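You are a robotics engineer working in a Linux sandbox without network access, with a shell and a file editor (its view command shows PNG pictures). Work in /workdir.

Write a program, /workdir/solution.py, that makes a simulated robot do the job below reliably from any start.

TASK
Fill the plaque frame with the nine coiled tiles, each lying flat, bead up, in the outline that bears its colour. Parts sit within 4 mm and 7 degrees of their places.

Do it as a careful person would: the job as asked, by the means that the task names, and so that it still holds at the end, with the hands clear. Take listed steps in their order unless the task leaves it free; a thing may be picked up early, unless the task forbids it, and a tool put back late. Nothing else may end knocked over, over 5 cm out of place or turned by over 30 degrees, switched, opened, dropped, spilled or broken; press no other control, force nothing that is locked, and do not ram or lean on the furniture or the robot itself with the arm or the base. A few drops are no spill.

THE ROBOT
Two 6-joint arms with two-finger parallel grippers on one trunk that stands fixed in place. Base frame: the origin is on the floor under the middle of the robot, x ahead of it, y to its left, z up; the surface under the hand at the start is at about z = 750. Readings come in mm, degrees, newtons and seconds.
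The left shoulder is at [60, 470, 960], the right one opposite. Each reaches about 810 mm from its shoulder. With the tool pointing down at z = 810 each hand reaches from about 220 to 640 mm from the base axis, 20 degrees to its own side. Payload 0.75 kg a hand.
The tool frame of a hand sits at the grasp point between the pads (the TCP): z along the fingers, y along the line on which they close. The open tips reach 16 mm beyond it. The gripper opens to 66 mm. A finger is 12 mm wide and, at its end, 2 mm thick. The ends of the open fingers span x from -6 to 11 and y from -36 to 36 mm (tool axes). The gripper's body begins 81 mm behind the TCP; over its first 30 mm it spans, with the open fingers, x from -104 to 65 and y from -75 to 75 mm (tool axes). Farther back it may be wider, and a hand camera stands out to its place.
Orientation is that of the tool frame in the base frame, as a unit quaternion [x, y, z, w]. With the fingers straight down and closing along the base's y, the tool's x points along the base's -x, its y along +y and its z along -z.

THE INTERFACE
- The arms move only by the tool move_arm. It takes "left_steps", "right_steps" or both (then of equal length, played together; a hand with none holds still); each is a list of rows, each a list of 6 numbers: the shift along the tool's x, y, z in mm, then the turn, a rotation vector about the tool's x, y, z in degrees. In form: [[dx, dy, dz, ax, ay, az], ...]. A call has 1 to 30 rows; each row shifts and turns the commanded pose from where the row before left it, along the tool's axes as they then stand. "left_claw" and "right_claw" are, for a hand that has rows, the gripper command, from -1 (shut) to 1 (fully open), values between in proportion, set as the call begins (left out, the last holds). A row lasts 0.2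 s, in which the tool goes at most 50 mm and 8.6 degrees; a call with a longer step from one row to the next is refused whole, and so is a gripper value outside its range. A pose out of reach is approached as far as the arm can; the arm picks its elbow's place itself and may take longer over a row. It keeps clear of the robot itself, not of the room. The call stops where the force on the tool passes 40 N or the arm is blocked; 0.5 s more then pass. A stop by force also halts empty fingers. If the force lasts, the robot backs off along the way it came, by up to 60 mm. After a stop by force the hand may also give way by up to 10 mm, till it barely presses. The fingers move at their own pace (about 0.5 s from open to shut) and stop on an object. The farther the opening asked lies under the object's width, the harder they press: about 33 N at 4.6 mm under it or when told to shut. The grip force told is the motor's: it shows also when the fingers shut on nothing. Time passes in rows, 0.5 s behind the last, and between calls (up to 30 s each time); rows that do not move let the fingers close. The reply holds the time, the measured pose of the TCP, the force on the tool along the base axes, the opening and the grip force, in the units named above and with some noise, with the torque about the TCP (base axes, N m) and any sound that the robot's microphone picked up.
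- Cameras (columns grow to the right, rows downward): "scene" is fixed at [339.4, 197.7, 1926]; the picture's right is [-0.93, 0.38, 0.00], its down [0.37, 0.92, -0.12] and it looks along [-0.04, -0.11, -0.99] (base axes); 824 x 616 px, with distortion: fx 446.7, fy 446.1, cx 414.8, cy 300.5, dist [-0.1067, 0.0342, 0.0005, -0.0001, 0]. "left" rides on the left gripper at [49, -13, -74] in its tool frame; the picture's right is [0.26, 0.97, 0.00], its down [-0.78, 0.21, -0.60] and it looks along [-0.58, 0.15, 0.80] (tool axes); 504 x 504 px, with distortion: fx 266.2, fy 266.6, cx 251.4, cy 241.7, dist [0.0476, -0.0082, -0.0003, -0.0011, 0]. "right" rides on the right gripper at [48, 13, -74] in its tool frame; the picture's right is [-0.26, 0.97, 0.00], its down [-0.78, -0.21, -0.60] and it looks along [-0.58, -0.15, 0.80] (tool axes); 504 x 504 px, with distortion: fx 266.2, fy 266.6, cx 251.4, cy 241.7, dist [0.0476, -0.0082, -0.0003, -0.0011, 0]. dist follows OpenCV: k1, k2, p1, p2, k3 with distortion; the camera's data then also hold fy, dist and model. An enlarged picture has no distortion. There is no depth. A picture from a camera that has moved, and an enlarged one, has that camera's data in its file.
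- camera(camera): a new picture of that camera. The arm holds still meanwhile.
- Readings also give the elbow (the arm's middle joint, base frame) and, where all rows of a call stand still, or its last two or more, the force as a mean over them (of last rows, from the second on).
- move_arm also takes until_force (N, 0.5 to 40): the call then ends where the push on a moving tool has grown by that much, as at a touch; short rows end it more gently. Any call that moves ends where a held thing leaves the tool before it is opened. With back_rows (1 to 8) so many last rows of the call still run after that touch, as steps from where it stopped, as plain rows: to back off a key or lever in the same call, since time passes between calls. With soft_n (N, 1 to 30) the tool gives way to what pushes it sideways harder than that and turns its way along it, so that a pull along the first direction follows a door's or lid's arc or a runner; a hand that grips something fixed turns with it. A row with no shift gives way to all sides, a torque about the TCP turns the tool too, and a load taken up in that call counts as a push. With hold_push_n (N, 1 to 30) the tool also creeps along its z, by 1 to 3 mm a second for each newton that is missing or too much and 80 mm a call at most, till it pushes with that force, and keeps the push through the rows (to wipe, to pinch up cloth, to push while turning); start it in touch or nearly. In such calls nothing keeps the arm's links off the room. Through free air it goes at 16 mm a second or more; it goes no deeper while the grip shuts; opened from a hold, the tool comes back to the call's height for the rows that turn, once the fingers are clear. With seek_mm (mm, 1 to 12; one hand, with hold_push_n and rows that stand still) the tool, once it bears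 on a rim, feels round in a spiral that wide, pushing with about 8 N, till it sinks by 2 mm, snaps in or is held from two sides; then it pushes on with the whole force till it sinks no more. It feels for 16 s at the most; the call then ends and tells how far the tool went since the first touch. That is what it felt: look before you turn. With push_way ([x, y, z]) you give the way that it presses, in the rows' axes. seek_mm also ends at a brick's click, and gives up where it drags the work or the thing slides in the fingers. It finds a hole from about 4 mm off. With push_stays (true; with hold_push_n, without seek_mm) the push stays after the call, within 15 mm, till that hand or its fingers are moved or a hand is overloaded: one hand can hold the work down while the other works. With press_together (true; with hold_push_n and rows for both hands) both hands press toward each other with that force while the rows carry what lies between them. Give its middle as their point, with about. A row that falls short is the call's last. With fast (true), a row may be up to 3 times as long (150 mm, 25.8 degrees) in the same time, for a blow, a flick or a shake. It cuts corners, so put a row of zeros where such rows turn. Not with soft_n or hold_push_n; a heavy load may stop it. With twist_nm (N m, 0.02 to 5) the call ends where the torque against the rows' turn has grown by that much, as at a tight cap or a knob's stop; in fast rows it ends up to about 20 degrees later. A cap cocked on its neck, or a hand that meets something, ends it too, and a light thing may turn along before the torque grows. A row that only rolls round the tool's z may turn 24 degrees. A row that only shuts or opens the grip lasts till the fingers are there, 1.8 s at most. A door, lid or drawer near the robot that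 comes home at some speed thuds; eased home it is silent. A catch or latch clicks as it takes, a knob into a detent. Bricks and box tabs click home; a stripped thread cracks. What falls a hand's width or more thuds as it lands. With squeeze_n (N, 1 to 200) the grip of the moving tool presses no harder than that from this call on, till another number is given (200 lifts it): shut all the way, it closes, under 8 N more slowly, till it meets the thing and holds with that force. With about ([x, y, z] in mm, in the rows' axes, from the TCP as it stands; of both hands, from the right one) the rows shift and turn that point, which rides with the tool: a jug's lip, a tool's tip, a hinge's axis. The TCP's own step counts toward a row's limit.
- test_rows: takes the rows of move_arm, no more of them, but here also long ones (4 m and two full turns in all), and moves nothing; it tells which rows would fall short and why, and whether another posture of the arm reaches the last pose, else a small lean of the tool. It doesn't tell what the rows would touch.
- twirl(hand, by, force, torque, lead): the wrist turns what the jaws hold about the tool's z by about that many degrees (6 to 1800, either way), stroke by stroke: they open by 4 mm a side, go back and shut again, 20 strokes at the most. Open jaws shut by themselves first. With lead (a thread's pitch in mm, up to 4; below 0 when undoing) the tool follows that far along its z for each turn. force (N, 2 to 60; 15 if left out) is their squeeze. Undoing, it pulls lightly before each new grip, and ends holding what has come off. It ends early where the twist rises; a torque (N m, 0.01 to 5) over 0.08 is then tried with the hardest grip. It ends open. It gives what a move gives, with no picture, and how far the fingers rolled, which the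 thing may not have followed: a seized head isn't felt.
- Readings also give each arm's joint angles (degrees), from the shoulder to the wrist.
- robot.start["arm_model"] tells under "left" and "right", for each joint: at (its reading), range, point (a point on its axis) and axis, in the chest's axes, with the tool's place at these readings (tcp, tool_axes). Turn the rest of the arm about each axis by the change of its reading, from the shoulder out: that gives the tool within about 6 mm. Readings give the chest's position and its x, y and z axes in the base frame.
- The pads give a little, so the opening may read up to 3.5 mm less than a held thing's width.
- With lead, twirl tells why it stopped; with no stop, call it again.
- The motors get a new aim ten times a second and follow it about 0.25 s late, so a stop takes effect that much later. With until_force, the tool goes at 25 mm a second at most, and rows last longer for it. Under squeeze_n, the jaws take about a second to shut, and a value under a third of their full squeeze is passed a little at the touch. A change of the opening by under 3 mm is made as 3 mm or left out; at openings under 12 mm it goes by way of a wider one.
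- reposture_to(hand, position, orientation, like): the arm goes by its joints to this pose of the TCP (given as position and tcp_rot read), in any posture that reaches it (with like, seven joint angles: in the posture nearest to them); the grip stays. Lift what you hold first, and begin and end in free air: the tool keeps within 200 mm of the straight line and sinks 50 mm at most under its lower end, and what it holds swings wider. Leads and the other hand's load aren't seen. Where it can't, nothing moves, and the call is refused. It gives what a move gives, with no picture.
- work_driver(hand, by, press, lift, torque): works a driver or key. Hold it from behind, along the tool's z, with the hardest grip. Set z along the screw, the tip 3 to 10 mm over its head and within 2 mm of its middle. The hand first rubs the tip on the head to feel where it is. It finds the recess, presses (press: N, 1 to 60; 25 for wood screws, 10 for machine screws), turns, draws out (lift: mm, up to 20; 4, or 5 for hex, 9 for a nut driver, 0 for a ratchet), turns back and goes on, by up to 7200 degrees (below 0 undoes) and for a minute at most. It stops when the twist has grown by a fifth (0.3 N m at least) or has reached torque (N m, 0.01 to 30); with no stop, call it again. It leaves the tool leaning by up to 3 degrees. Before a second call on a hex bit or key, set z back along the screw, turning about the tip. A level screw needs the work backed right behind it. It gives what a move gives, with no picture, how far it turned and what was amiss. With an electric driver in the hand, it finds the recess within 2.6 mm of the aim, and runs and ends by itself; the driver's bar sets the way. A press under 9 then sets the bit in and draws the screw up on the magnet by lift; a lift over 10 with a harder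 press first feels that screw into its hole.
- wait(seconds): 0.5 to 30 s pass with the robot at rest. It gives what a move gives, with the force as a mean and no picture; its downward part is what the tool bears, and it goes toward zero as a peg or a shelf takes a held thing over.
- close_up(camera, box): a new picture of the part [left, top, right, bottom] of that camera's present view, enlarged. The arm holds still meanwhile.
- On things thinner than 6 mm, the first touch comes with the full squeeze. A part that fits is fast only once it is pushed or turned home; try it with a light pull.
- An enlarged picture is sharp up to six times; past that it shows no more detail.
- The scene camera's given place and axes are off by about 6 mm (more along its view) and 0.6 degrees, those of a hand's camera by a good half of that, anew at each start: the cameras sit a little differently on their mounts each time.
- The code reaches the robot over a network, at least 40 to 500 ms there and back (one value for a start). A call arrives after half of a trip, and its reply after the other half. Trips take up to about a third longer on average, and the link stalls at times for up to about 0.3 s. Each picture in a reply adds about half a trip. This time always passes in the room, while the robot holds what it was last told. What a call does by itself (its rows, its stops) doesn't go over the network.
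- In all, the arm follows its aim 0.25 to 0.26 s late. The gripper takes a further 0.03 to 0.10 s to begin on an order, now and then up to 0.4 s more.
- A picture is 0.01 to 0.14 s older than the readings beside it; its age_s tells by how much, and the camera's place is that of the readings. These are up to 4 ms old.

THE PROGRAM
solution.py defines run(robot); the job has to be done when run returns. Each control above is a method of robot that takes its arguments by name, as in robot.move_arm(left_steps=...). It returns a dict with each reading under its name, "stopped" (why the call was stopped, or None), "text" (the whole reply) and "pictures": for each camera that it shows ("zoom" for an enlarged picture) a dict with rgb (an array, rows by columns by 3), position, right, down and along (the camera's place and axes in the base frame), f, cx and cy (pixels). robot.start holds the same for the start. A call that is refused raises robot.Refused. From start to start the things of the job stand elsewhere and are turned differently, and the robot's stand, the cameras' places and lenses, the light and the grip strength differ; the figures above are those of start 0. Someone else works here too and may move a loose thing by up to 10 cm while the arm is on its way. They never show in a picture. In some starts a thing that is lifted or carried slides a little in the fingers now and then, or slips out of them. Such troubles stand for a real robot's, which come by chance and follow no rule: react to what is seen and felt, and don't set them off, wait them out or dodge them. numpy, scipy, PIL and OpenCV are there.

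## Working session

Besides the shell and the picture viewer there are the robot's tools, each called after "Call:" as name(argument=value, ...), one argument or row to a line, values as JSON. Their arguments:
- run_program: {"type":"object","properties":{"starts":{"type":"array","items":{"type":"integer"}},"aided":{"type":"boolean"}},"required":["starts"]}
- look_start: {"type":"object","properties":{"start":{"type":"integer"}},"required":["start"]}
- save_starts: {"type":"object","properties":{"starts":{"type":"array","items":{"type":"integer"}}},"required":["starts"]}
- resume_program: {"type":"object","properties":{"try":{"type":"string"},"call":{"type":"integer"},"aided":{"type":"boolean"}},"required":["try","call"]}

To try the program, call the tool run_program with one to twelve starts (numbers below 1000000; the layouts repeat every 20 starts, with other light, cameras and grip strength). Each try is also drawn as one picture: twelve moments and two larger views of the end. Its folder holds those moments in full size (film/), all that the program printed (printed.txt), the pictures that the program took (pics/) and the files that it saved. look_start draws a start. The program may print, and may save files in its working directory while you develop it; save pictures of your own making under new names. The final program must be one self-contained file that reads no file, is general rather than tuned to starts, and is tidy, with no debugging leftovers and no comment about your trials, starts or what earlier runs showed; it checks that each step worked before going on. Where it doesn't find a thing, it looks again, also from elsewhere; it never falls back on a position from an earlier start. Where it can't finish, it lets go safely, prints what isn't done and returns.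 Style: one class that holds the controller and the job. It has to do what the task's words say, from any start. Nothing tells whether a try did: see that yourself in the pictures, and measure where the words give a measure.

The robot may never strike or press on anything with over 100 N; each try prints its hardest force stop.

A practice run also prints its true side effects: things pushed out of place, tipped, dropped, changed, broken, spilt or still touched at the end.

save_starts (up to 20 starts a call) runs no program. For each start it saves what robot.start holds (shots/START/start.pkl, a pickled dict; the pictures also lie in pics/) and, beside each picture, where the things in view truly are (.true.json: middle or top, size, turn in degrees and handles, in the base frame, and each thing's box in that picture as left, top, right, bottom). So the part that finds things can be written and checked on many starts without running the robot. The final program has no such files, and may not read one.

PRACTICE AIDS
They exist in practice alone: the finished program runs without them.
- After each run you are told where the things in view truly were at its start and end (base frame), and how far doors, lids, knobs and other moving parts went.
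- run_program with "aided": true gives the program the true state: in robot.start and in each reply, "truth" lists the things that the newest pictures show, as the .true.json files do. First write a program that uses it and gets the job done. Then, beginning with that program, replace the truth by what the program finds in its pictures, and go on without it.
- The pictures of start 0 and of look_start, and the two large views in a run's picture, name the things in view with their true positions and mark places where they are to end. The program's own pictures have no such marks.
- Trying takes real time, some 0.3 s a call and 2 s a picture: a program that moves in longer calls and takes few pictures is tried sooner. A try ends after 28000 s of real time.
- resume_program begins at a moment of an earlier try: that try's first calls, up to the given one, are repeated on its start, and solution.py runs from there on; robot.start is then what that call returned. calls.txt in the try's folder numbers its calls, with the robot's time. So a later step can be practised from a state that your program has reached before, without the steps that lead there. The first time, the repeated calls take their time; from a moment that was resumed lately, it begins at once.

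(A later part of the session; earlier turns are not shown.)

View /workdir/v/h1.png

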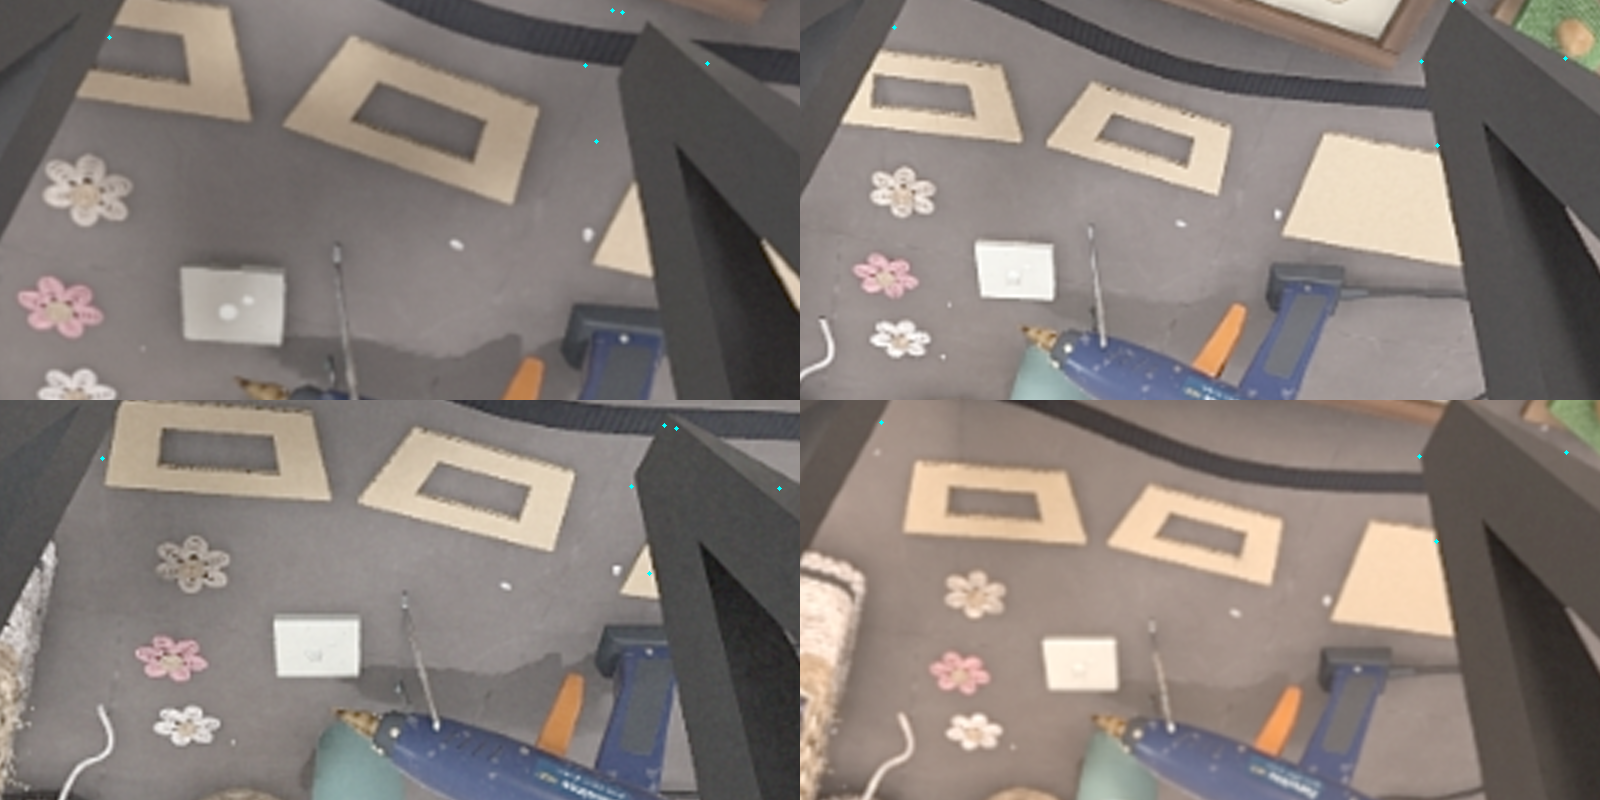

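```bash
cd /workdir && ls && wc -l src/*.py && cat src/a_geometry.py
```

```text
__pycache__
ba_plaque.py
brief.sh
build.sh
cam.py
ds.py
exp1.py
exp2.py
exp3.py
exp4.py
fits.pkl
held011.pkl
held018.pkl
kin.py
lib.py
model0.py
mont.py
o1.txt
o2.txt
pics
rim.py
runs
seg.sh
shots
solution.py
src
src_v1
start0
t1.py
t10.py
t11.py
t12.py
t13.py
t14.py
t15.py
t16.py
t17.py
t18.py
t19.py
t2.py
t20.py
t21.py
t22.py
t23.py
t3.py
t4.py
t5.py
t6.py
t7.py
t8.py
t9.py
v
  163 src/a_geometry.py
  461 src/b_vision.py
  199 src/c_arm.py
  562 src/d_job.py
   75 src/z_debug.py
 1460 total
"""Fills the plaque frame with the nine coiled tiles.

Lengths are in mm, angles in degrees, and poses are 4 x 4 matrices.
"""
from collections import namedtuple
from contextlib import suppress
from functools import lru_cache
from types import SimpleNamespace

import cv2
import numpy as np
from numpy.linalg import inv as inverse
from scipy.optimize import minimize
from scipy.spatial.transform import Rotation

# The plaque, in its own axes: the origin is in the middle of its floor.
MESH = np.array([[(-92.8, 68.8), (-19.8, 68.8), (21.9, 68.8), (92.8, 68.8)],
                 [(-92.8, 29.8), (-37.8, 16.7), (39.0, 30.7), (92.8, 13.7)],
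                 [(-92.8, -11.9), (-23.8, -30.1), (24.0, -16.0), (92.8, -33.1)],
                 [(-92.8, -68.8), (-41.7, -68.8), (39.9, -68.8), (92.8, -68.8)]])
COLOURS = ("beige", "purple", "pink", "blue", "red", "white", "brown", "yellow", "green")
PAPER = np.array([92.1, 68.1])        # half sizes of the printed sheet,
WALLS = np.array([93.5, 69.5])        # of the opening
OUTSIDE = np.array([105.5, 81.5])     # and of the whole frame
RIM = 8.0
SPREAD = 0.5                          # the outer tiles lie so far outward, to leave room for the inner ones
TABLE_Z, FLOOR_Z, BOARD_Z = 750.0, 758.0, 758.0

# A tile, in its own axes: the origin is on its underside, under the bead.
INSET = 0.55                          # by so much it is smaller than its outline
THICKNESS, HEIGHT, BEAD_WIDTH = 8.0, 25.0, 14.0
BEAD = np.array([0, 0, (THICKNESS + HEIGHT) / 2])
CORD_Z, CORD_PITCH, CORD_FIRST = 7.0, 2.5, 1.25

Tile = namedtuple("Tile", "colour home corners normals offsets")


# ---------------------------------------------------------------- geometry

def pose(position=(0, 0, 0), turn=(0, 0, 0)):
    """The pose with this position and this rotation vector."""
    result = np.eye(4)
    result[:3, :3] = cv2.Rodrigues(np.radians(np.asarray(turn, float)))[0]
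    result[:3, 3] = position
    return result


def flat_pose(x, y, z, yaw):
    return pose((x, y, z), (0, 0, yaw))


def apply(matrix, points):
    return np.asarray(points, float) @ matrix[:3, :3].T + matrix[:3, 3]


def turn_of(matrix):
    return np.degrees(Rotation.from_matrix(matrix[:3, :3]).as_rotvec())


def yaw_of(matrix):
    return np.degrees(np.arctan2(matrix[1, 0] - matrix[0, 1], matrix[0, 0] + matrix[1, 1]))


def tilt_of(matrix):
    return np.degrees(np.arccos(np.clip(matrix[2, 2], -1, 1)))


def difference(goal, now):
    """The shift and the turn from one pose to another, in the axes that both are given in."""
    return np.r_[goal[:3, 3] - now[:3, 3], turn_of(goal @ inverse(now))]


def moved(matrix, change):
    """A pose after a shift and a turn about its own origin, both in the axes that it is given in."""
    result = pose(turn=change[3:]) @ matrix
    result[:3, 3] = matrix[:3, 3] + change[:3]
    return result


def raised(matrix, height):
    return pose((0, 0, height)) @ matrix


def distance(first, second):
    """How far apart two poses lie, seen from above."""
    return np.linalg.norm(first[:2, 3] - second[:2, 3])


def levelled(matrix, z):
    return flat_pose(*matrix[:2, 3], z, yaw_of(matrix))


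def at_height(points, z):
    return np.concatenate([points, np.full(points.shape[:-1] + (1,), z)], -1)


def unit(vectors):
    return vectors / np.linalg.norm(vectors, axis=-1, keepdims=True)


def make_tile(index):
    """The tile that belongs in one outline of the plaque."""
    row, column = divmod(index, 3)
    cell = MESH[[row + 1, row + 1, row, row], [column, column + 1, column + 1, column]]
    following = np.roll(cell, -1, 0)
    areas = cell[:, 0] * following[:, 1] - cell[:, 1] * following[:, 0]
    home = areas @ (cell + following) / (3 * areas.sum())
    normals = unit(following - cell) @ np.array([[0, 1], [-1, 0]])
    offsets = (normals * (cell - home)).sum(1) + INSET
    corners = np.array([np.linalg.solve(normals[[i - 1, i]], offsets[[i - 1, i]]) for i in range(4)])
    return Tile(COLOURS[index], home, corners, normals, offsets)


TILES = {colour: make_tile(index) for index, colour in enumerate(COLOURS)}


def insets(tile, points):
    """How far points in a tile's plane lie inside each of its four edges."""
    return points[..., :2] @ tile.normals.T - tile.offsets


def outline(tile, place):
    return apply(place, at_height(tile.corners, 0.0))


def gap(tile, place, other, other_place):
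    """The width of the gap between two tiles; it is below zero where they overlap."""
    relative = inverse(place) @ other_place
    return max((-insets(tile, outline(other, relative))).min(0).max(),
               (-insets(other, outline(tile, inverse(relative)))).min(0).max())


def home_of(tile, spread=0.0):
    """A tile's place in the plaque, moved toward the nearest walls by spread."""
    return flat_pose(*(tile.home + spread * np.sign(tile.home) * (np.abs(tile.home) > 20)), 0, 0)


def off_plaque(plaque, points, margin):
    """Which points lie beside the plaque by more than a margin."""
    return (np.abs(apply(inverse(plaque), points)[..., :2]) > OUTSIDE + margin).any(-1)


def wall_gaps(tile, place):
    return WALLS - np.abs(outline(tile, place)[:, :2]).max(0)


def room(tile, place, laid):
    """The narrowest gap between a tile at a pose in the plaque and the walls or the tiles laid."""
    return min([*wall_gaps(tile, place), *(gap(tile, place, TILES[colour], other) for colour, other in laid.items())])


def roomiest_seat(tile, laid):
    """The pose in the plaque that leaves a tile most room beside those laid, the walls and those to come."""
    def crowding(change):
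        place = home_of(tile, SPREAD) @ flat_pose(*change[:2], 0, change[2])
        gaps = list(wall_gaps(tile, place) + 0.7)
        gaps += [gap(tile, place, other, laid.get(other.colour, home_of(other, SPREAD)))
                 for other in TILES.values() if other is not tile]
        return 0.5 * np.logaddexp.reduce(-2 * np.array(gaps)) + 0.05 * change @ change

    change = minimize(crowding, np.zeros(3), method="Nelder-Mead",
                      options={"initial_simplex": 0.6 * np.eye(4, 3), "xatol": 0.03, "fatol": 0.01}).x
    return home_of(tile, SPREAD) @ flat_pose(*change[:2], 0, change[2])
```

```bash
cd /workdir && cat src/b_vision.py
```

```text
# ---------------------------------------------------------------- pictures

# A picture with the pose of its camera. For a hand's camera, hand holds the
# tool's pose in the camera's axes and the opening of the fingers.
View = namedtuple("View", "rgb camera lens hand")
Fit = namedtuple("Fit", "pose score support")
Marks = namedtuple("Marks", "points normals shifts weights")
PIXEL = 0.4


def make_view(picture):
    camera = np.eye(4)
    axes = np.array([picture["right"], picture["down"], picture["along"]], float).T
    camera[:3, :3] = Rotation.from_matrix(axes).as_matrix()
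    camera[:3, 3] = picture["position"]
    lens = (picture["f"], picture.get("fy", picture["f"]), picture["cx"], picture["cy"],
            *picture.get("dist", np.zeros(5))[:4])
    return View(np.asarray(picture["rgb"], np.float32), camera, lens, None)


def project(view, frame, points):
    """The pixels of points that are given in the axes of a frame."""
    fx, fy, cx, cy, k1, k2, p1, p2 = view.lens
    local = apply(inverse(view.camera) @ frame, points)
    depth = np.maximum(local[..., 2], 1e-3)
    x, y = np.clip(local[..., 0] / depth, -1.6, 1.6), np.clip(local[..., 1] / depth, -1.6, 1.6)
    r2 = x * x + y * y
    radial = 1 + r2 * (k1 + k2 * r2)
    return np.stack([fx * (x * radial + 2 * p1 * x * y + p2 * (r2 + 2 * x * x)) + cx,
                     fy * (y * radial + 2 * p2 * x * y + p1 * (r2 + 2 * y * y)) + cy], -1)


def in_sight(view, frame, points):
    """Which points lie in the picture and are not behind the camera's own fingers."""
    pixels = project(view, frame, points)
    seen = (pixels > 1).all(-1) & (pixels < np.array(view.rgb.shape[1::-1]) - 2).all(-1)
    if view.hand is not None:
        tool, opening = view.hand
        eye = inverse(tool)[:3, 3]
        rays = apply(inverse(view.camera @ tool) @ frame, points) - eye
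        for z, front in ((17.5, 8.0), (-10.0, 15.0), (-40.0, 24.0)):
            crossing = eye + rays * ((z - eye[2]) / np.maximum(rays[..., 2:], 1e-3))
            seen &= (crossing[..., 0] > front) | (np.abs(crossing[..., 1]) < opening / 2 - 2)
    return seen


def sample(view, frame, points):
    """The colours at a two-dimensional array of points."""
    pixels = project(view, frame, points).astype(np.float32)
    return cv2.remap(view.rgb, pixels[..., 0], pixels[..., 1], cv2.INTER_CUBIC,
                     borderMode=cv2.BORDER_REPLICATE).clip(0, 255)


@lru_cache(maxsize=32)
def grid(half_x, half_y, z=0.0, step=PIXEL):
    """Points of a plane, with x along the columns and y along the rows."""
    x, y = (np.arange(-round(half / step), round(half / step) + 1) * step for half in (half_x, half_y))
    return at_height(np.stack(np.meshgrid(x, y), -1), z)


def blur(image, size, step=PIXEL):
    if np.iscomplexobj(image):
        return blur(image.real, size, step) + 1j * blur(image.imag, size, step)
    return cv2.GaussianBlur(np.ascontiguousarray(image, np.float32), (0, 0), size / step)


def stripes(colours, step=PIXEL):
    """The part of a plane's brightness that varies as finely as the cords, at even contrast."""
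    brightness = np.log(colours.mean(-1) + 15)
    band = blur(brightness, 0.35, step) - blur(brightness, 0.8, step)
    return band / np.sqrt(blur(band * band, 1.8, step) + 0.006 ** 2)


def grain(colours, step=PIXEL):
    """The direction of fine stripes as a doubled angle; the length is near 1 for clear ones."""
    brightness = np.log(colours.mean(-1) + 15)
    band = blur(brightness, 0.35, step) - blur(brightness, 0.8, step)
    down, across = np.gradient(band, step)
    slope = across + 1j * down
    return blur(slope * slope, 1.2, step) / (blur(np.abs(slope) ** 2, 1.2, step) + 0.015 ** 2)


def behind_tile(tile, eye, points):
    """Which points a tile or its bead hides from an eye; both are given in the tile's axes."""
    rays = (eye - points) / (eye[2] - points[..., 2:])
    hidden = np.zeros(points.shape[:-1], bool)
    for z in (0.0, THICKNESS):
        crossing = points + rays * (z - points[..., 2:])
        hidden |= (points[..., 2] < z + 2) & (insets(tile, crossing).min(-1) > -1.5)
    return hidden | behind_bead(eye, points)


def behind_bead(eye, points):
    rays = (eye - points) / (eye[2] - points[..., 2:])
    z = points[..., 2] - (points * rays)[..., :2].sum(-1) / ((rays[..., :2] ** 2).sum(-1) + 1e-9)
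    nearest = points + rays * (np.clip(z, THICKNESS + 2, HEIGHT - 2) - points[..., 2])[..., None]
    return np.hypot(nearest[..., 0], nearest[..., 1]) < BEAD_WIDTH / 2 + 2


def unhidden(view, frame, points, others):
    """Which points are in sight, given other tiles as (tile, pose) pairs."""
    seen = in_sight(view, frame, points)
    for tile, place in others:
        back = inverse(place)
        seen &= ~behind_tile(tile, apply(back, view.camera[:3, 3]), apply(back @ frame, points))
    return seen


def cord_points(tile, step=1.6):
    """Points spread over a tile's coil, and the direction across the cord at each."""
    points = grid(48, 38, CORD_Z, step).reshape(-1, 3)
    depths = insets(tile, points)
    keep = (depths.min(1) > 0.5) & (np.hypot(points[:, 0], points[:, 1]) > BEAD_WIDTH / 2 + 2.5)
    return points[keep], tile.normals[depths[keep].argmin(1)]


def match_grain(field, step, points, normals, yaws):
    """Finds the shift and the yaw at which the normals at these points agree best with a grain field."""
    half = int(np.linalg.norm(points, axis=1).max() / step) + 2
    image = np.dstack([field.real, field.imag]).astype(np.float32)
    best = (-1.0, np.zeros(2), 0.0)
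    for yaw in yaws:
        spin = np.exp(1j * np.radians(yaw))
        places = (points[:, 0] + 1j * points[:, 1]) * spin / step
        doubled = ((normals[:, 0] + 1j * normals[:, 1]) * spin) ** 2
        pattern = np.zeros((2 * half + 1, 2 * half + 1, 2), np.float32)
        np.add.at(pattern, (np.rint(places.imag).astype(int) + half, np.rint(places.real).astype(int) + half),
                  np.c_[doubled.real, doubled.imag])
        scores = cv2.matchTemplate(image, pattern, cv2.TM_CCORR) / len(points)
        _, score, _, place = cv2.minMaxLoc(scores)
        if score > best[0]:
            best = (score, (np.array(place) + half - (np.array(field.shape[::-1]) - 1) / 2) * step, yaw)
    return best


def search_plane(view, frame, points, normals, reach, yaws, others=()):
    """Slides and turns a frame in its own plane until marks on it match the picture's grain."""
    half = 1.2 * (int((np.linalg.norm(points[:, :2], axis=1).max() + reach) / 1.2) + 3)
    plane = grid(half, half, float(np.median(points[:, 2])))
    field = grain(sample(view, frame, plane))[::3, ::3] * unhidden(view, frame, plane[::3, ::3], others)
    score, shift, yaw = match_grain(field, 3 * PIXEL, points[:, :2], normals, yaws)
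    return frame @ flat_pose(*shift, 0, yaw), score


def mark_jacobian(eye, marks):
    """How marks seem to shift along their normals as the frame that bears them shifts and turns."""
    rays = marks.points - eye
    lever = at_height(marks.normals, 0.0)
    lever[:, 2] = -(marks.normals * rays[:, :2]).sum(1) / rays[:, 2]
    return np.c_[lever, np.radians(np.cross(marks.points, lever))]


def solve_step(jacobian, shifts, weights, spread, pull, stiffness):
    """A robust least-squares step, drawn toward pull with the given stiffness matrix."""
    step = np.zeros(jacobian.shape[1])
    for width in (4 * spread, 2 * spread, spread):
        robust = weights / (1 + ((shifts - jacobian @ step) / width) ** 2)
        step = np.linalg.solve(jacobian.T @ (jacobian * robust[:, None]) + stiffness,
                               jacobian.T @ (robust * shifts) + stiffness @ pull)
    return step


def join_marks(groups):
    empty = Marks(np.zeros((0, 3)), np.zeros((0, 2)), np.zeros(0), np.zeros(0))
    return Marks(*map(np.concatenate, zip(empty, *groups)))


def wrap(shifts):
    return (shifts + CORD_PITCH / 2) % CORD_PITCH - CORD_PITCH / 2


def read_cords(view, frame, members, others, span=1):
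    """Marks on the cords of tiles that ride on a frame, given as (tile, pose in the frame).

    Their shifts are known only up to whole cords. Also gives the pairs of marks
    that lie span apart along one edge's cords, and how well each mark agrees.
    """
    plane = grid(48, 38.4, CORD_Z)
    coarse = plane[::4, ::4]
    groups, pairs, agreement, count = [], [np.zeros((0, 2), int)], [np.zeros((0, 2))], 0
    for tile, local in members:
        place = frame @ local
        neighbours = [(other, frame @ spot) for other, spot in members if other is not tile]
        seen = unhidden(view, place, coarse, [*others, *neighbours])
        seen &= ~behind_bead(apply(inverse(place), view.camera[:3, 3]), coarse)
        depths = insets(tile, plane)
        depth, nearest = depths.min(-1), depths.argmin(-1)
        usable = cv2.resize(seen.astype(np.float32), plane.shape[1::-1]) * np.clip(depth - 0.3, 0, 1)
        if usable.sum() < 300:
            continue
        waves = stripes(sample(view, place, plane)) * np.exp(-2j * np.pi * (depth - CORD_FIRST) / CORD_PITCH)
        agreement.append(np.c_[waves.real[usable > 0.5], usable[usable > 0.5]])
        for edge in range(4):
            area = usable * (nearest == edge)
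            keep = (area[::4, ::4] > 0.5) & (blur(area, 1.5)[::4, ::4] > 0.4)
            phases = blur(waves * area, 1.5)[::4, ::4][keep]
            groups.append(Marks(apply(local, coarse[keep]), np.tile(local[:2, :2] @ tile.normals[edge], (len(phases), 1)),
                                -np.angle(phases) * CORD_PITCH / (2 * np.pi), 0.06 * np.abs(phases) ** 2))
            index = np.full(keep.shape, -1)
            index[keep] = count + np.arange(len(phases))
            count += len(phases)
            for near, far in ((index[:-span], index[span:]), (index[:, :-span], index[:, span:])):
                pairs.append(np.stack([near, far], -1)[(near >= 0) & (far >= 0)])
    return join_marks(groups), np.concatenate(pairs), np.concatenate(agreement).prod(1) / 0.7


def no_marks(frame, reach):
    return join_marks([])


def improve(view, frame, members, others, edges, guess, stiffness, span=0):
    """One step toward the true pose; with a span it goes by the cords' spacing and direction alone."""
    cords, pairs, agreement = read_cords(view, frame, members, others, max(span, 1))
    lines = edges(frame, 3.0 if span else 1.2)
    eye = apply(inverse(frame), view.camera[:3, 3])
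    jacobian, shifts, weights = mark_jacobian(eye, cords), cords.shifts, cords.weights
    if span:
        near, far = pairs.T
        jacobian = np.r_[jacobian[far] - jacobian[near], 0.02 * span * jacobian]
        shifts = np.r_[wrap(shifts[far] - shifts[near]), 0 * shifts]
        weights = np.r_[np.sqrt(weights[far] * weights[near]), weights] * 6
    step = solve_step(np.r_[jacobian, mark_jacobian(eye, lines)], np.r_[shifts, lines.shifts],
                      np.r_[weights, lines.weights], 0.2 + 0.05 * span,
                      difference(inverse(frame) @ guess, np.eye(4)), stiffness)
    hits = lines.weights * (np.abs(lines.shifts) < 0.4)
    total = 0.01 * len(agreement) + len(hits) + 5
    return Fit(frame @ pose(step[:3], step[3:]), (0.01 * agreement.sum() + hits.sum()) / total, total - 5)


def shift_candidates(view, frame, members, others, edges, reach):
    """The shifts within the plane at which the cords fit, the best first."""
    shifts = grid(*reach, 0.0, 0.2)[..., :2]
    cords, lines = read_cords(view, frame, members, others)[0], edges(frame, 3.0)
    scores = np.exp(-((lines.shifts - shifts @ lines.normals.T) / 0.5) ** 2) @ lines.weights
    directions, index = np.unique(cords.normals, axis=0, return_inverse=True)
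    for number, normal in enumerate(directions):
        own = index.ravel() == number
        phase = np.exp(2j * np.pi * cords.shifts[own] / CORD_PITCH) @ cords.weights[own]
        scores = scores + (phase * np.exp(-2j * np.pi * (shifts @ normal) / CORD_PITCH)).real
    peaks = (scores >= cv2.dilate(scores, np.ones((7, 7)))) & (scores >= 0.4 * scores.max())
    order = np.argsort(-scores[peaks] * (1 - 0.04 * np.linalg.norm(shifts[peaks], axis=1)))
    return shifts[peaks][order[:6]] if scores.max() > 0 else np.zeros((1, 2))


def refine(view, frame, members, others=(), edges=no_marks, guess=None, doubt=(20, 20, 20, 15, 15, 15),
           reach=(4.4, 4.4), spans=(2, 3, 5)):
    """The exact pose of a frame that is placed to within reach; doubt is that of the guessed pose."""
    terms = (members, others, edges, frame if guess is None else guess, np.diag((0.25 / np.array(doubt)) ** 2))
    for span in spans:
        frame = improve(view, frame, *terms, span).pose
    fits = []
    for shift in shift_candidates(view, frame, members, others, edges, reach):
        fit = Fit(frame @ pose((*shift, 0)), 0, 0)
        for _ in range(3):
            fit = improve(view, fit.pose, *terms)
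        fits.append(fit)
    best = max(fits, key=lambda fit: (fit.score - 0.4) * (fit.support + 5))
    return improve(view, best.pose, *terms)


def fit_tile(view, tile, guess, reach, turn, others=(), doubt=(20, 20, 20, 15, 15, 15)):
    """Finds a tile within reach and turn of a guessed pose."""
    members = [(tile, np.eye(4))]
    points, normals = cord_points(tile)
    place = search_plane(view, guess, points, normals, reach, np.arange(-turn, turn + 1, 4.0), others)[0]
    for span in (1, 2, 2):
        place = improve(view, place, members, others, no_marks, place, np.diag((0.25 / np.array(doubt)) ** 2), span).pose
    place = search_plane(view, place, points, normals, 5, [0], others)[0]
    return refine(view, place, members, others, guess=guess, doubt=doubt)


def fit_held(view, tile, guess, tool):
    """Finds a tile whose bead lies midway between the pads, though it may have slid or turned there."""
    across = guess[:3, :3].T @ tool[:3, 1]
    local = inverse(flat_pose(*BEAD, np.degrees(np.arctan2(-across[0], across[1]))))
    frame = guess @ inverse(local)
    frame[:3, 3] -= (inverse(tool) @ frame)[1, 3] * tool[:3, 1]
    fit = refine(view, frame, [(tile, local)], doubt=(3, 1, 2, 8, 8, 15), reach=(5.6, 1.4), spans=(1, 2, 2, 3, 5))
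    return fit._replace(pose=fit.pose @ local)


# ---------------------------------------------------------------- the plaque in a picture

def along_segments(segments, z, spacing=3.0, margin=5.0):
    """Points along segments, and the normals to their left."""
    points, normals = [], []
    for start, end in segments:
        way = unit(end - start)
        distances = np.arange(margin, np.linalg.norm(end - start) - margin, spacing)
        points.append(start + distances[:, None] * way)
        normals.append(np.tile((-way[1], way[0]), (len(distances), 1)))
    return at_height(np.concatenate(points), z), np.concatenate(normals)


def along_rectangle(half, z, spacing=3.0):
    corners = half * np.array([(1, 1), (-1, 1), (-1, -1), (1, -1)])
    return along_segments(zip(corners, np.roll(corners, -1, 0)), z, spacing)


def along_lines(spacing=3.0):
    rows = [(MESH[r, c], MESH[r, c + 1]) for r in (1, 2) for c in range(3)]
    columns = [(MESH[r, c], MESH[r + 1, c]) for c in (1, 2) for r in range(3)]
    return along_segments(rows + columns, 0.0, spacing)


def profiles(view, frame, points, normals, reach):
    """The brightness across marks, every 0.1 mm."""
    offsets = np.arange(-round(reach * 10), round(reach * 10) + 1) / 10
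    across = points[:, None] + offsets[:, None] * at_height(normals, 0.0)[:, None]
    along = at_height(normals[:, ::-1] * (1, -1), 0.0)[:, None]
    brightness = np.mean([sample(view, frame, across + step * along).mean(-1) for step in (-1, 0, 1)], 0)
    return cv2.GaussianBlur(brightness, (21, 1), 2.5)


def peak_marks(points, normals, response, valid, weight):
    """Marks at the peaks of responses that are given across them every 0.1 mm."""
    peak = response.argmax(1)
    valid = valid[np.arange(len(peak)), peak] & (peak > 0) & (peak < response.shape[1] - 1)
    return Marks(points, normals, (peak - (response.shape[1] - 1) / 2) / 10, weight * valid)


def paper_marks(view, plaque, others, reach):
    """Marks on the printed lines and on the sheet's edge, where nothing hides them."""
    eye = apply(inverse(plaque), view.camera[:3, 3])
    groups = []
    for is_line, (points, normals) in ((True, along_lines()), (False, along_rectangle(PAPER, 0.0))):
        over_rim = points + (eye - points) * RIM / eye[2]
        seen = (np.abs(over_rim[:, :2]) < WALLS - 0.7).all(1)
        for side in (-1.5, 1.5):
            seen &= unhidden(view, plaque, points + side * at_height(normals, 0.0), others)
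        if not seen.any():
            continue
        points, normals = points[seen], normals[seen]
        level = profiles(view, plaque, points, normals, reach + 1.3)
        before, here, after = level[:, :-26], level[:, 13:-13], level[:, 26:]
        if is_line:
            groups.append(peak_marks(points, normals, before + after - 2 * here,
                                     np.minimum(before, after) > 1.03 * here + 2, 1.0))
        else:
            groups.append(peak_marks(points, normals, level[:, 17:-9] - level[:, 9:-17], after > 1.3 * before + 5, 0.4))
    return join_marks(groups)


def rim_profiles(view, plaque, reach):
    """Points on the middle of the rim, their normals and the fine detail of the brightness across them."""
    points, normals = along_rectangle((WALLS + OUTSIDE + 2.5) / 2, RIM, 6.0)
    level = np.log(profiles(view, plaque, points, normals, 6.5 + reach + 0.5) + 15)
    return points, normals, level[:, 10:] - level[:, :-10]


def rim_marks(view, plaque, reference, reach):
    """Marks on the rim, by its look in an earlier picture of the same camera."""
    points, normals, detail = rim_profiles(view, plaque, reach)
    response = np.array([cv2.matchTemplate(now[None], then[None], cv2.TM_CCORR_NORMED)[0]
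                         for now, then in zip(detail, reference)])
    return peak_marks(points, normals, response, response > 0.75, 1.0)


def plaque_features(laid):
    """Points and normals of all that shows a direction on a plaque with tiles laid as (tile, pose) pairs."""
    points, normals = along_lines(1.0)
    features = [(points, normals), along_rectangle(PAPER, 0.0, 2.0), along_rectangle(OUTSIDE, RIM, 2.0)]
    for tile, place in laid:
        points, normals = cord_points(tile, 3.2)
        features.append((apply(place, points), normals @ place[:2, :2].T))
    return [np.concatenate(part) for part in zip(*features)]


def search_plaque(view, guess, laid, reach, yaws, others=()):
    """The plaque's pose to about 2 mm, and a score."""
    points, normals = plaque_features(laid)
    eye = apply(inverse(guess), view.camera[:3, 3])
    height = CORD_Z / 2
    points = eye + (points - eye) * ((eye[2] - height) / (eye[2] - points[:, 2:]))
    return search_plane(view, guess, points, normals, reach, yaws, others)


def bright_rectangles(view, count):
    """The likeliest poses of an empty plaque, up to a half turn: a bright sheet with a dark rim on all sides."""
    step, centre = 3.0, flat_pose(400, 0, FLOOR_Z, 0)
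    plane, window = grid(420, 750, 0.0, step), grid(135, 135, 0.0, step)
    image = np.log(sample(view, centre, plane).min(-1) + 25).astype(np.float32)
    margin, found = len(window) // 2, []
    for yaw in range(0, 180, 5):
        local = apply(flat_pose(0, 0, 0, -yaw), window)[..., :2]
        contrasts = []
        for axis, sign in ((0, 1), (0, -1), (1, 1), (1, -1)):
            outward = sign * local[..., axis] - WALLS[axis]
            beside = np.abs(local[..., 1 - axis]) < PAPER[1 - axis]
            sheet, rim = beside & (outward > -20) & (outward < -5), beside & (outward > 0) & (outward < 10)
            contrasts.append(cv2.matchTemplate(image, np.float32(sheet / sheet.sum() - rim / rim.sum()), cv2.TM_CCORR))
        scores = np.min(contrasts, 0)
        peaks = np.nonzero(scores >= cv2.dilate(scores, np.ones((21, 21))))
        found += [(scores[r, c], centre @ flat_pose(*plane[r + margin, c + margin], yaw)) for r, c in zip(*peaks)]
    chosen = []
    for _, place in sorted(found, key=lambda item: -item[0]):
        if len(chosen) < count and all(distance(place, other) > 40 for other in chosen):
            chosen.append(place)
    return chosen


# ---------------------------------------------------------------- tiles in a picture

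def hue_at(view, frame, points):
    """The median colour at some points, without its brightness."""
    colour = np.log(np.median(sample(view, frame, points[None])[0], 0) + 20)
    return colour - colour.mean()


def spot_tiles(view, centre, half):
    """Places of the table that show coiled cord; for each, every tile's best pose there and its score."""
    step, frame = 0.6, flat_pose(*centre, BOARD_Z, 0)
    plane = grid(half, half, CORD_Z, step)
    field = grain(sample(view, frame, plane), step)[::3, ::3] * in_sight(view, frame, plane[::3, ::3])
    plane, step = plane[::3, ::3], 3 * step
    strength = blur(np.abs(field), 12, step) - 0.7 * np.abs(blur(field, 12, step))
    peaks = (strength >= cv2.dilate(strength, np.ones((21, 21)))) & (strength > 0.15)
    padded = np.pad(field, 38)

    def match(tile, row, column):
        points, normals = cord_points(tile, 2.4)
        window = padded[row:row + 77, column:column + 77]
        score, shift, yaw = match_grain(window, step, points[:, :2], normals, range(0, 360, 8))
        return Fit(frame @ flat_pose(*(plane[row, column, :2] + shift), 0, yaw), score, 0)

    spots, places = [], []
    for peak in zip(*np.nonzero(peaks)):
        first = match(TILES[COLOURS[0]], *peak)
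        if first.score > 0.43 and all(distance(first.pose, place) > 10 for place in places):
            places.append(first.pose)
            spots.append({colour: match(tile, *peak) for colour, tile in TILES.items()})
    return spots


# ---------------------------------------------------------------- the fingers in a picture

def find_fingertips(view, tool, opening):
    """How far the fingertips lie from where the tool's pose puts them, in its axes, and how clearly they show."""
    points, ways = [], []
    for side in (1, -1):
        y = side * (opening / 2 + 0.35)
        edges = (((10.4, y + side * 8.7, 1), (7.5, y + side * 1.7, 16)), ((7.5, y, 16), (-2.5, y, 16)),
                 ((-2.5, y, 16), (-5.4, y, 1)))
        for start, end in np.array(edges):
            points += list(start + np.linspace(0.15, 0.85, 10)[:, None] * (end - start))
            ways += [side * unit(end - start)] * 10
    points = np.array(points)
    tangents = unit(project(view, tool, points + 0.1 * np.array(ways)) - project(view, tool, points))
    down, across = np.gradient(cv2.GaussianBlur(np.log(view.rgb.mean(-1) + 15), (0, 0), 1.5))
    axes = (inverse(tool) @ view.camera)[:3, :3]
    shift = np.zeros(3)
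    for side_reach, depth_reach, count in ((11, 16, 33), (1.2, 3, 13)):
        sideways, depths = np.linspace(-side_reach, side_reach, count), np.linspace(-depth_reach, depth_reach, 17)
        shifts = shift + np.stack(np.meshgrid(sideways, sideways, depths), -1).reshape(-1, 3) @ axes.T
        pixels = project(view, tool, points + shifts[:, None]).astype(np.float32)
        slopes = [cv2.remap(image, pixels[..., 0], pixels[..., 1], cv2.INTER_LINEAR) for image in (across, down)]
        scores = np.tanh((slopes[1] * tangents[:, 0] - slopes[0] * tangents[:, 1]) / 0.12).mean(1)
        shift = shifts[scores.argmax()]
    return shift, scores.max()
```

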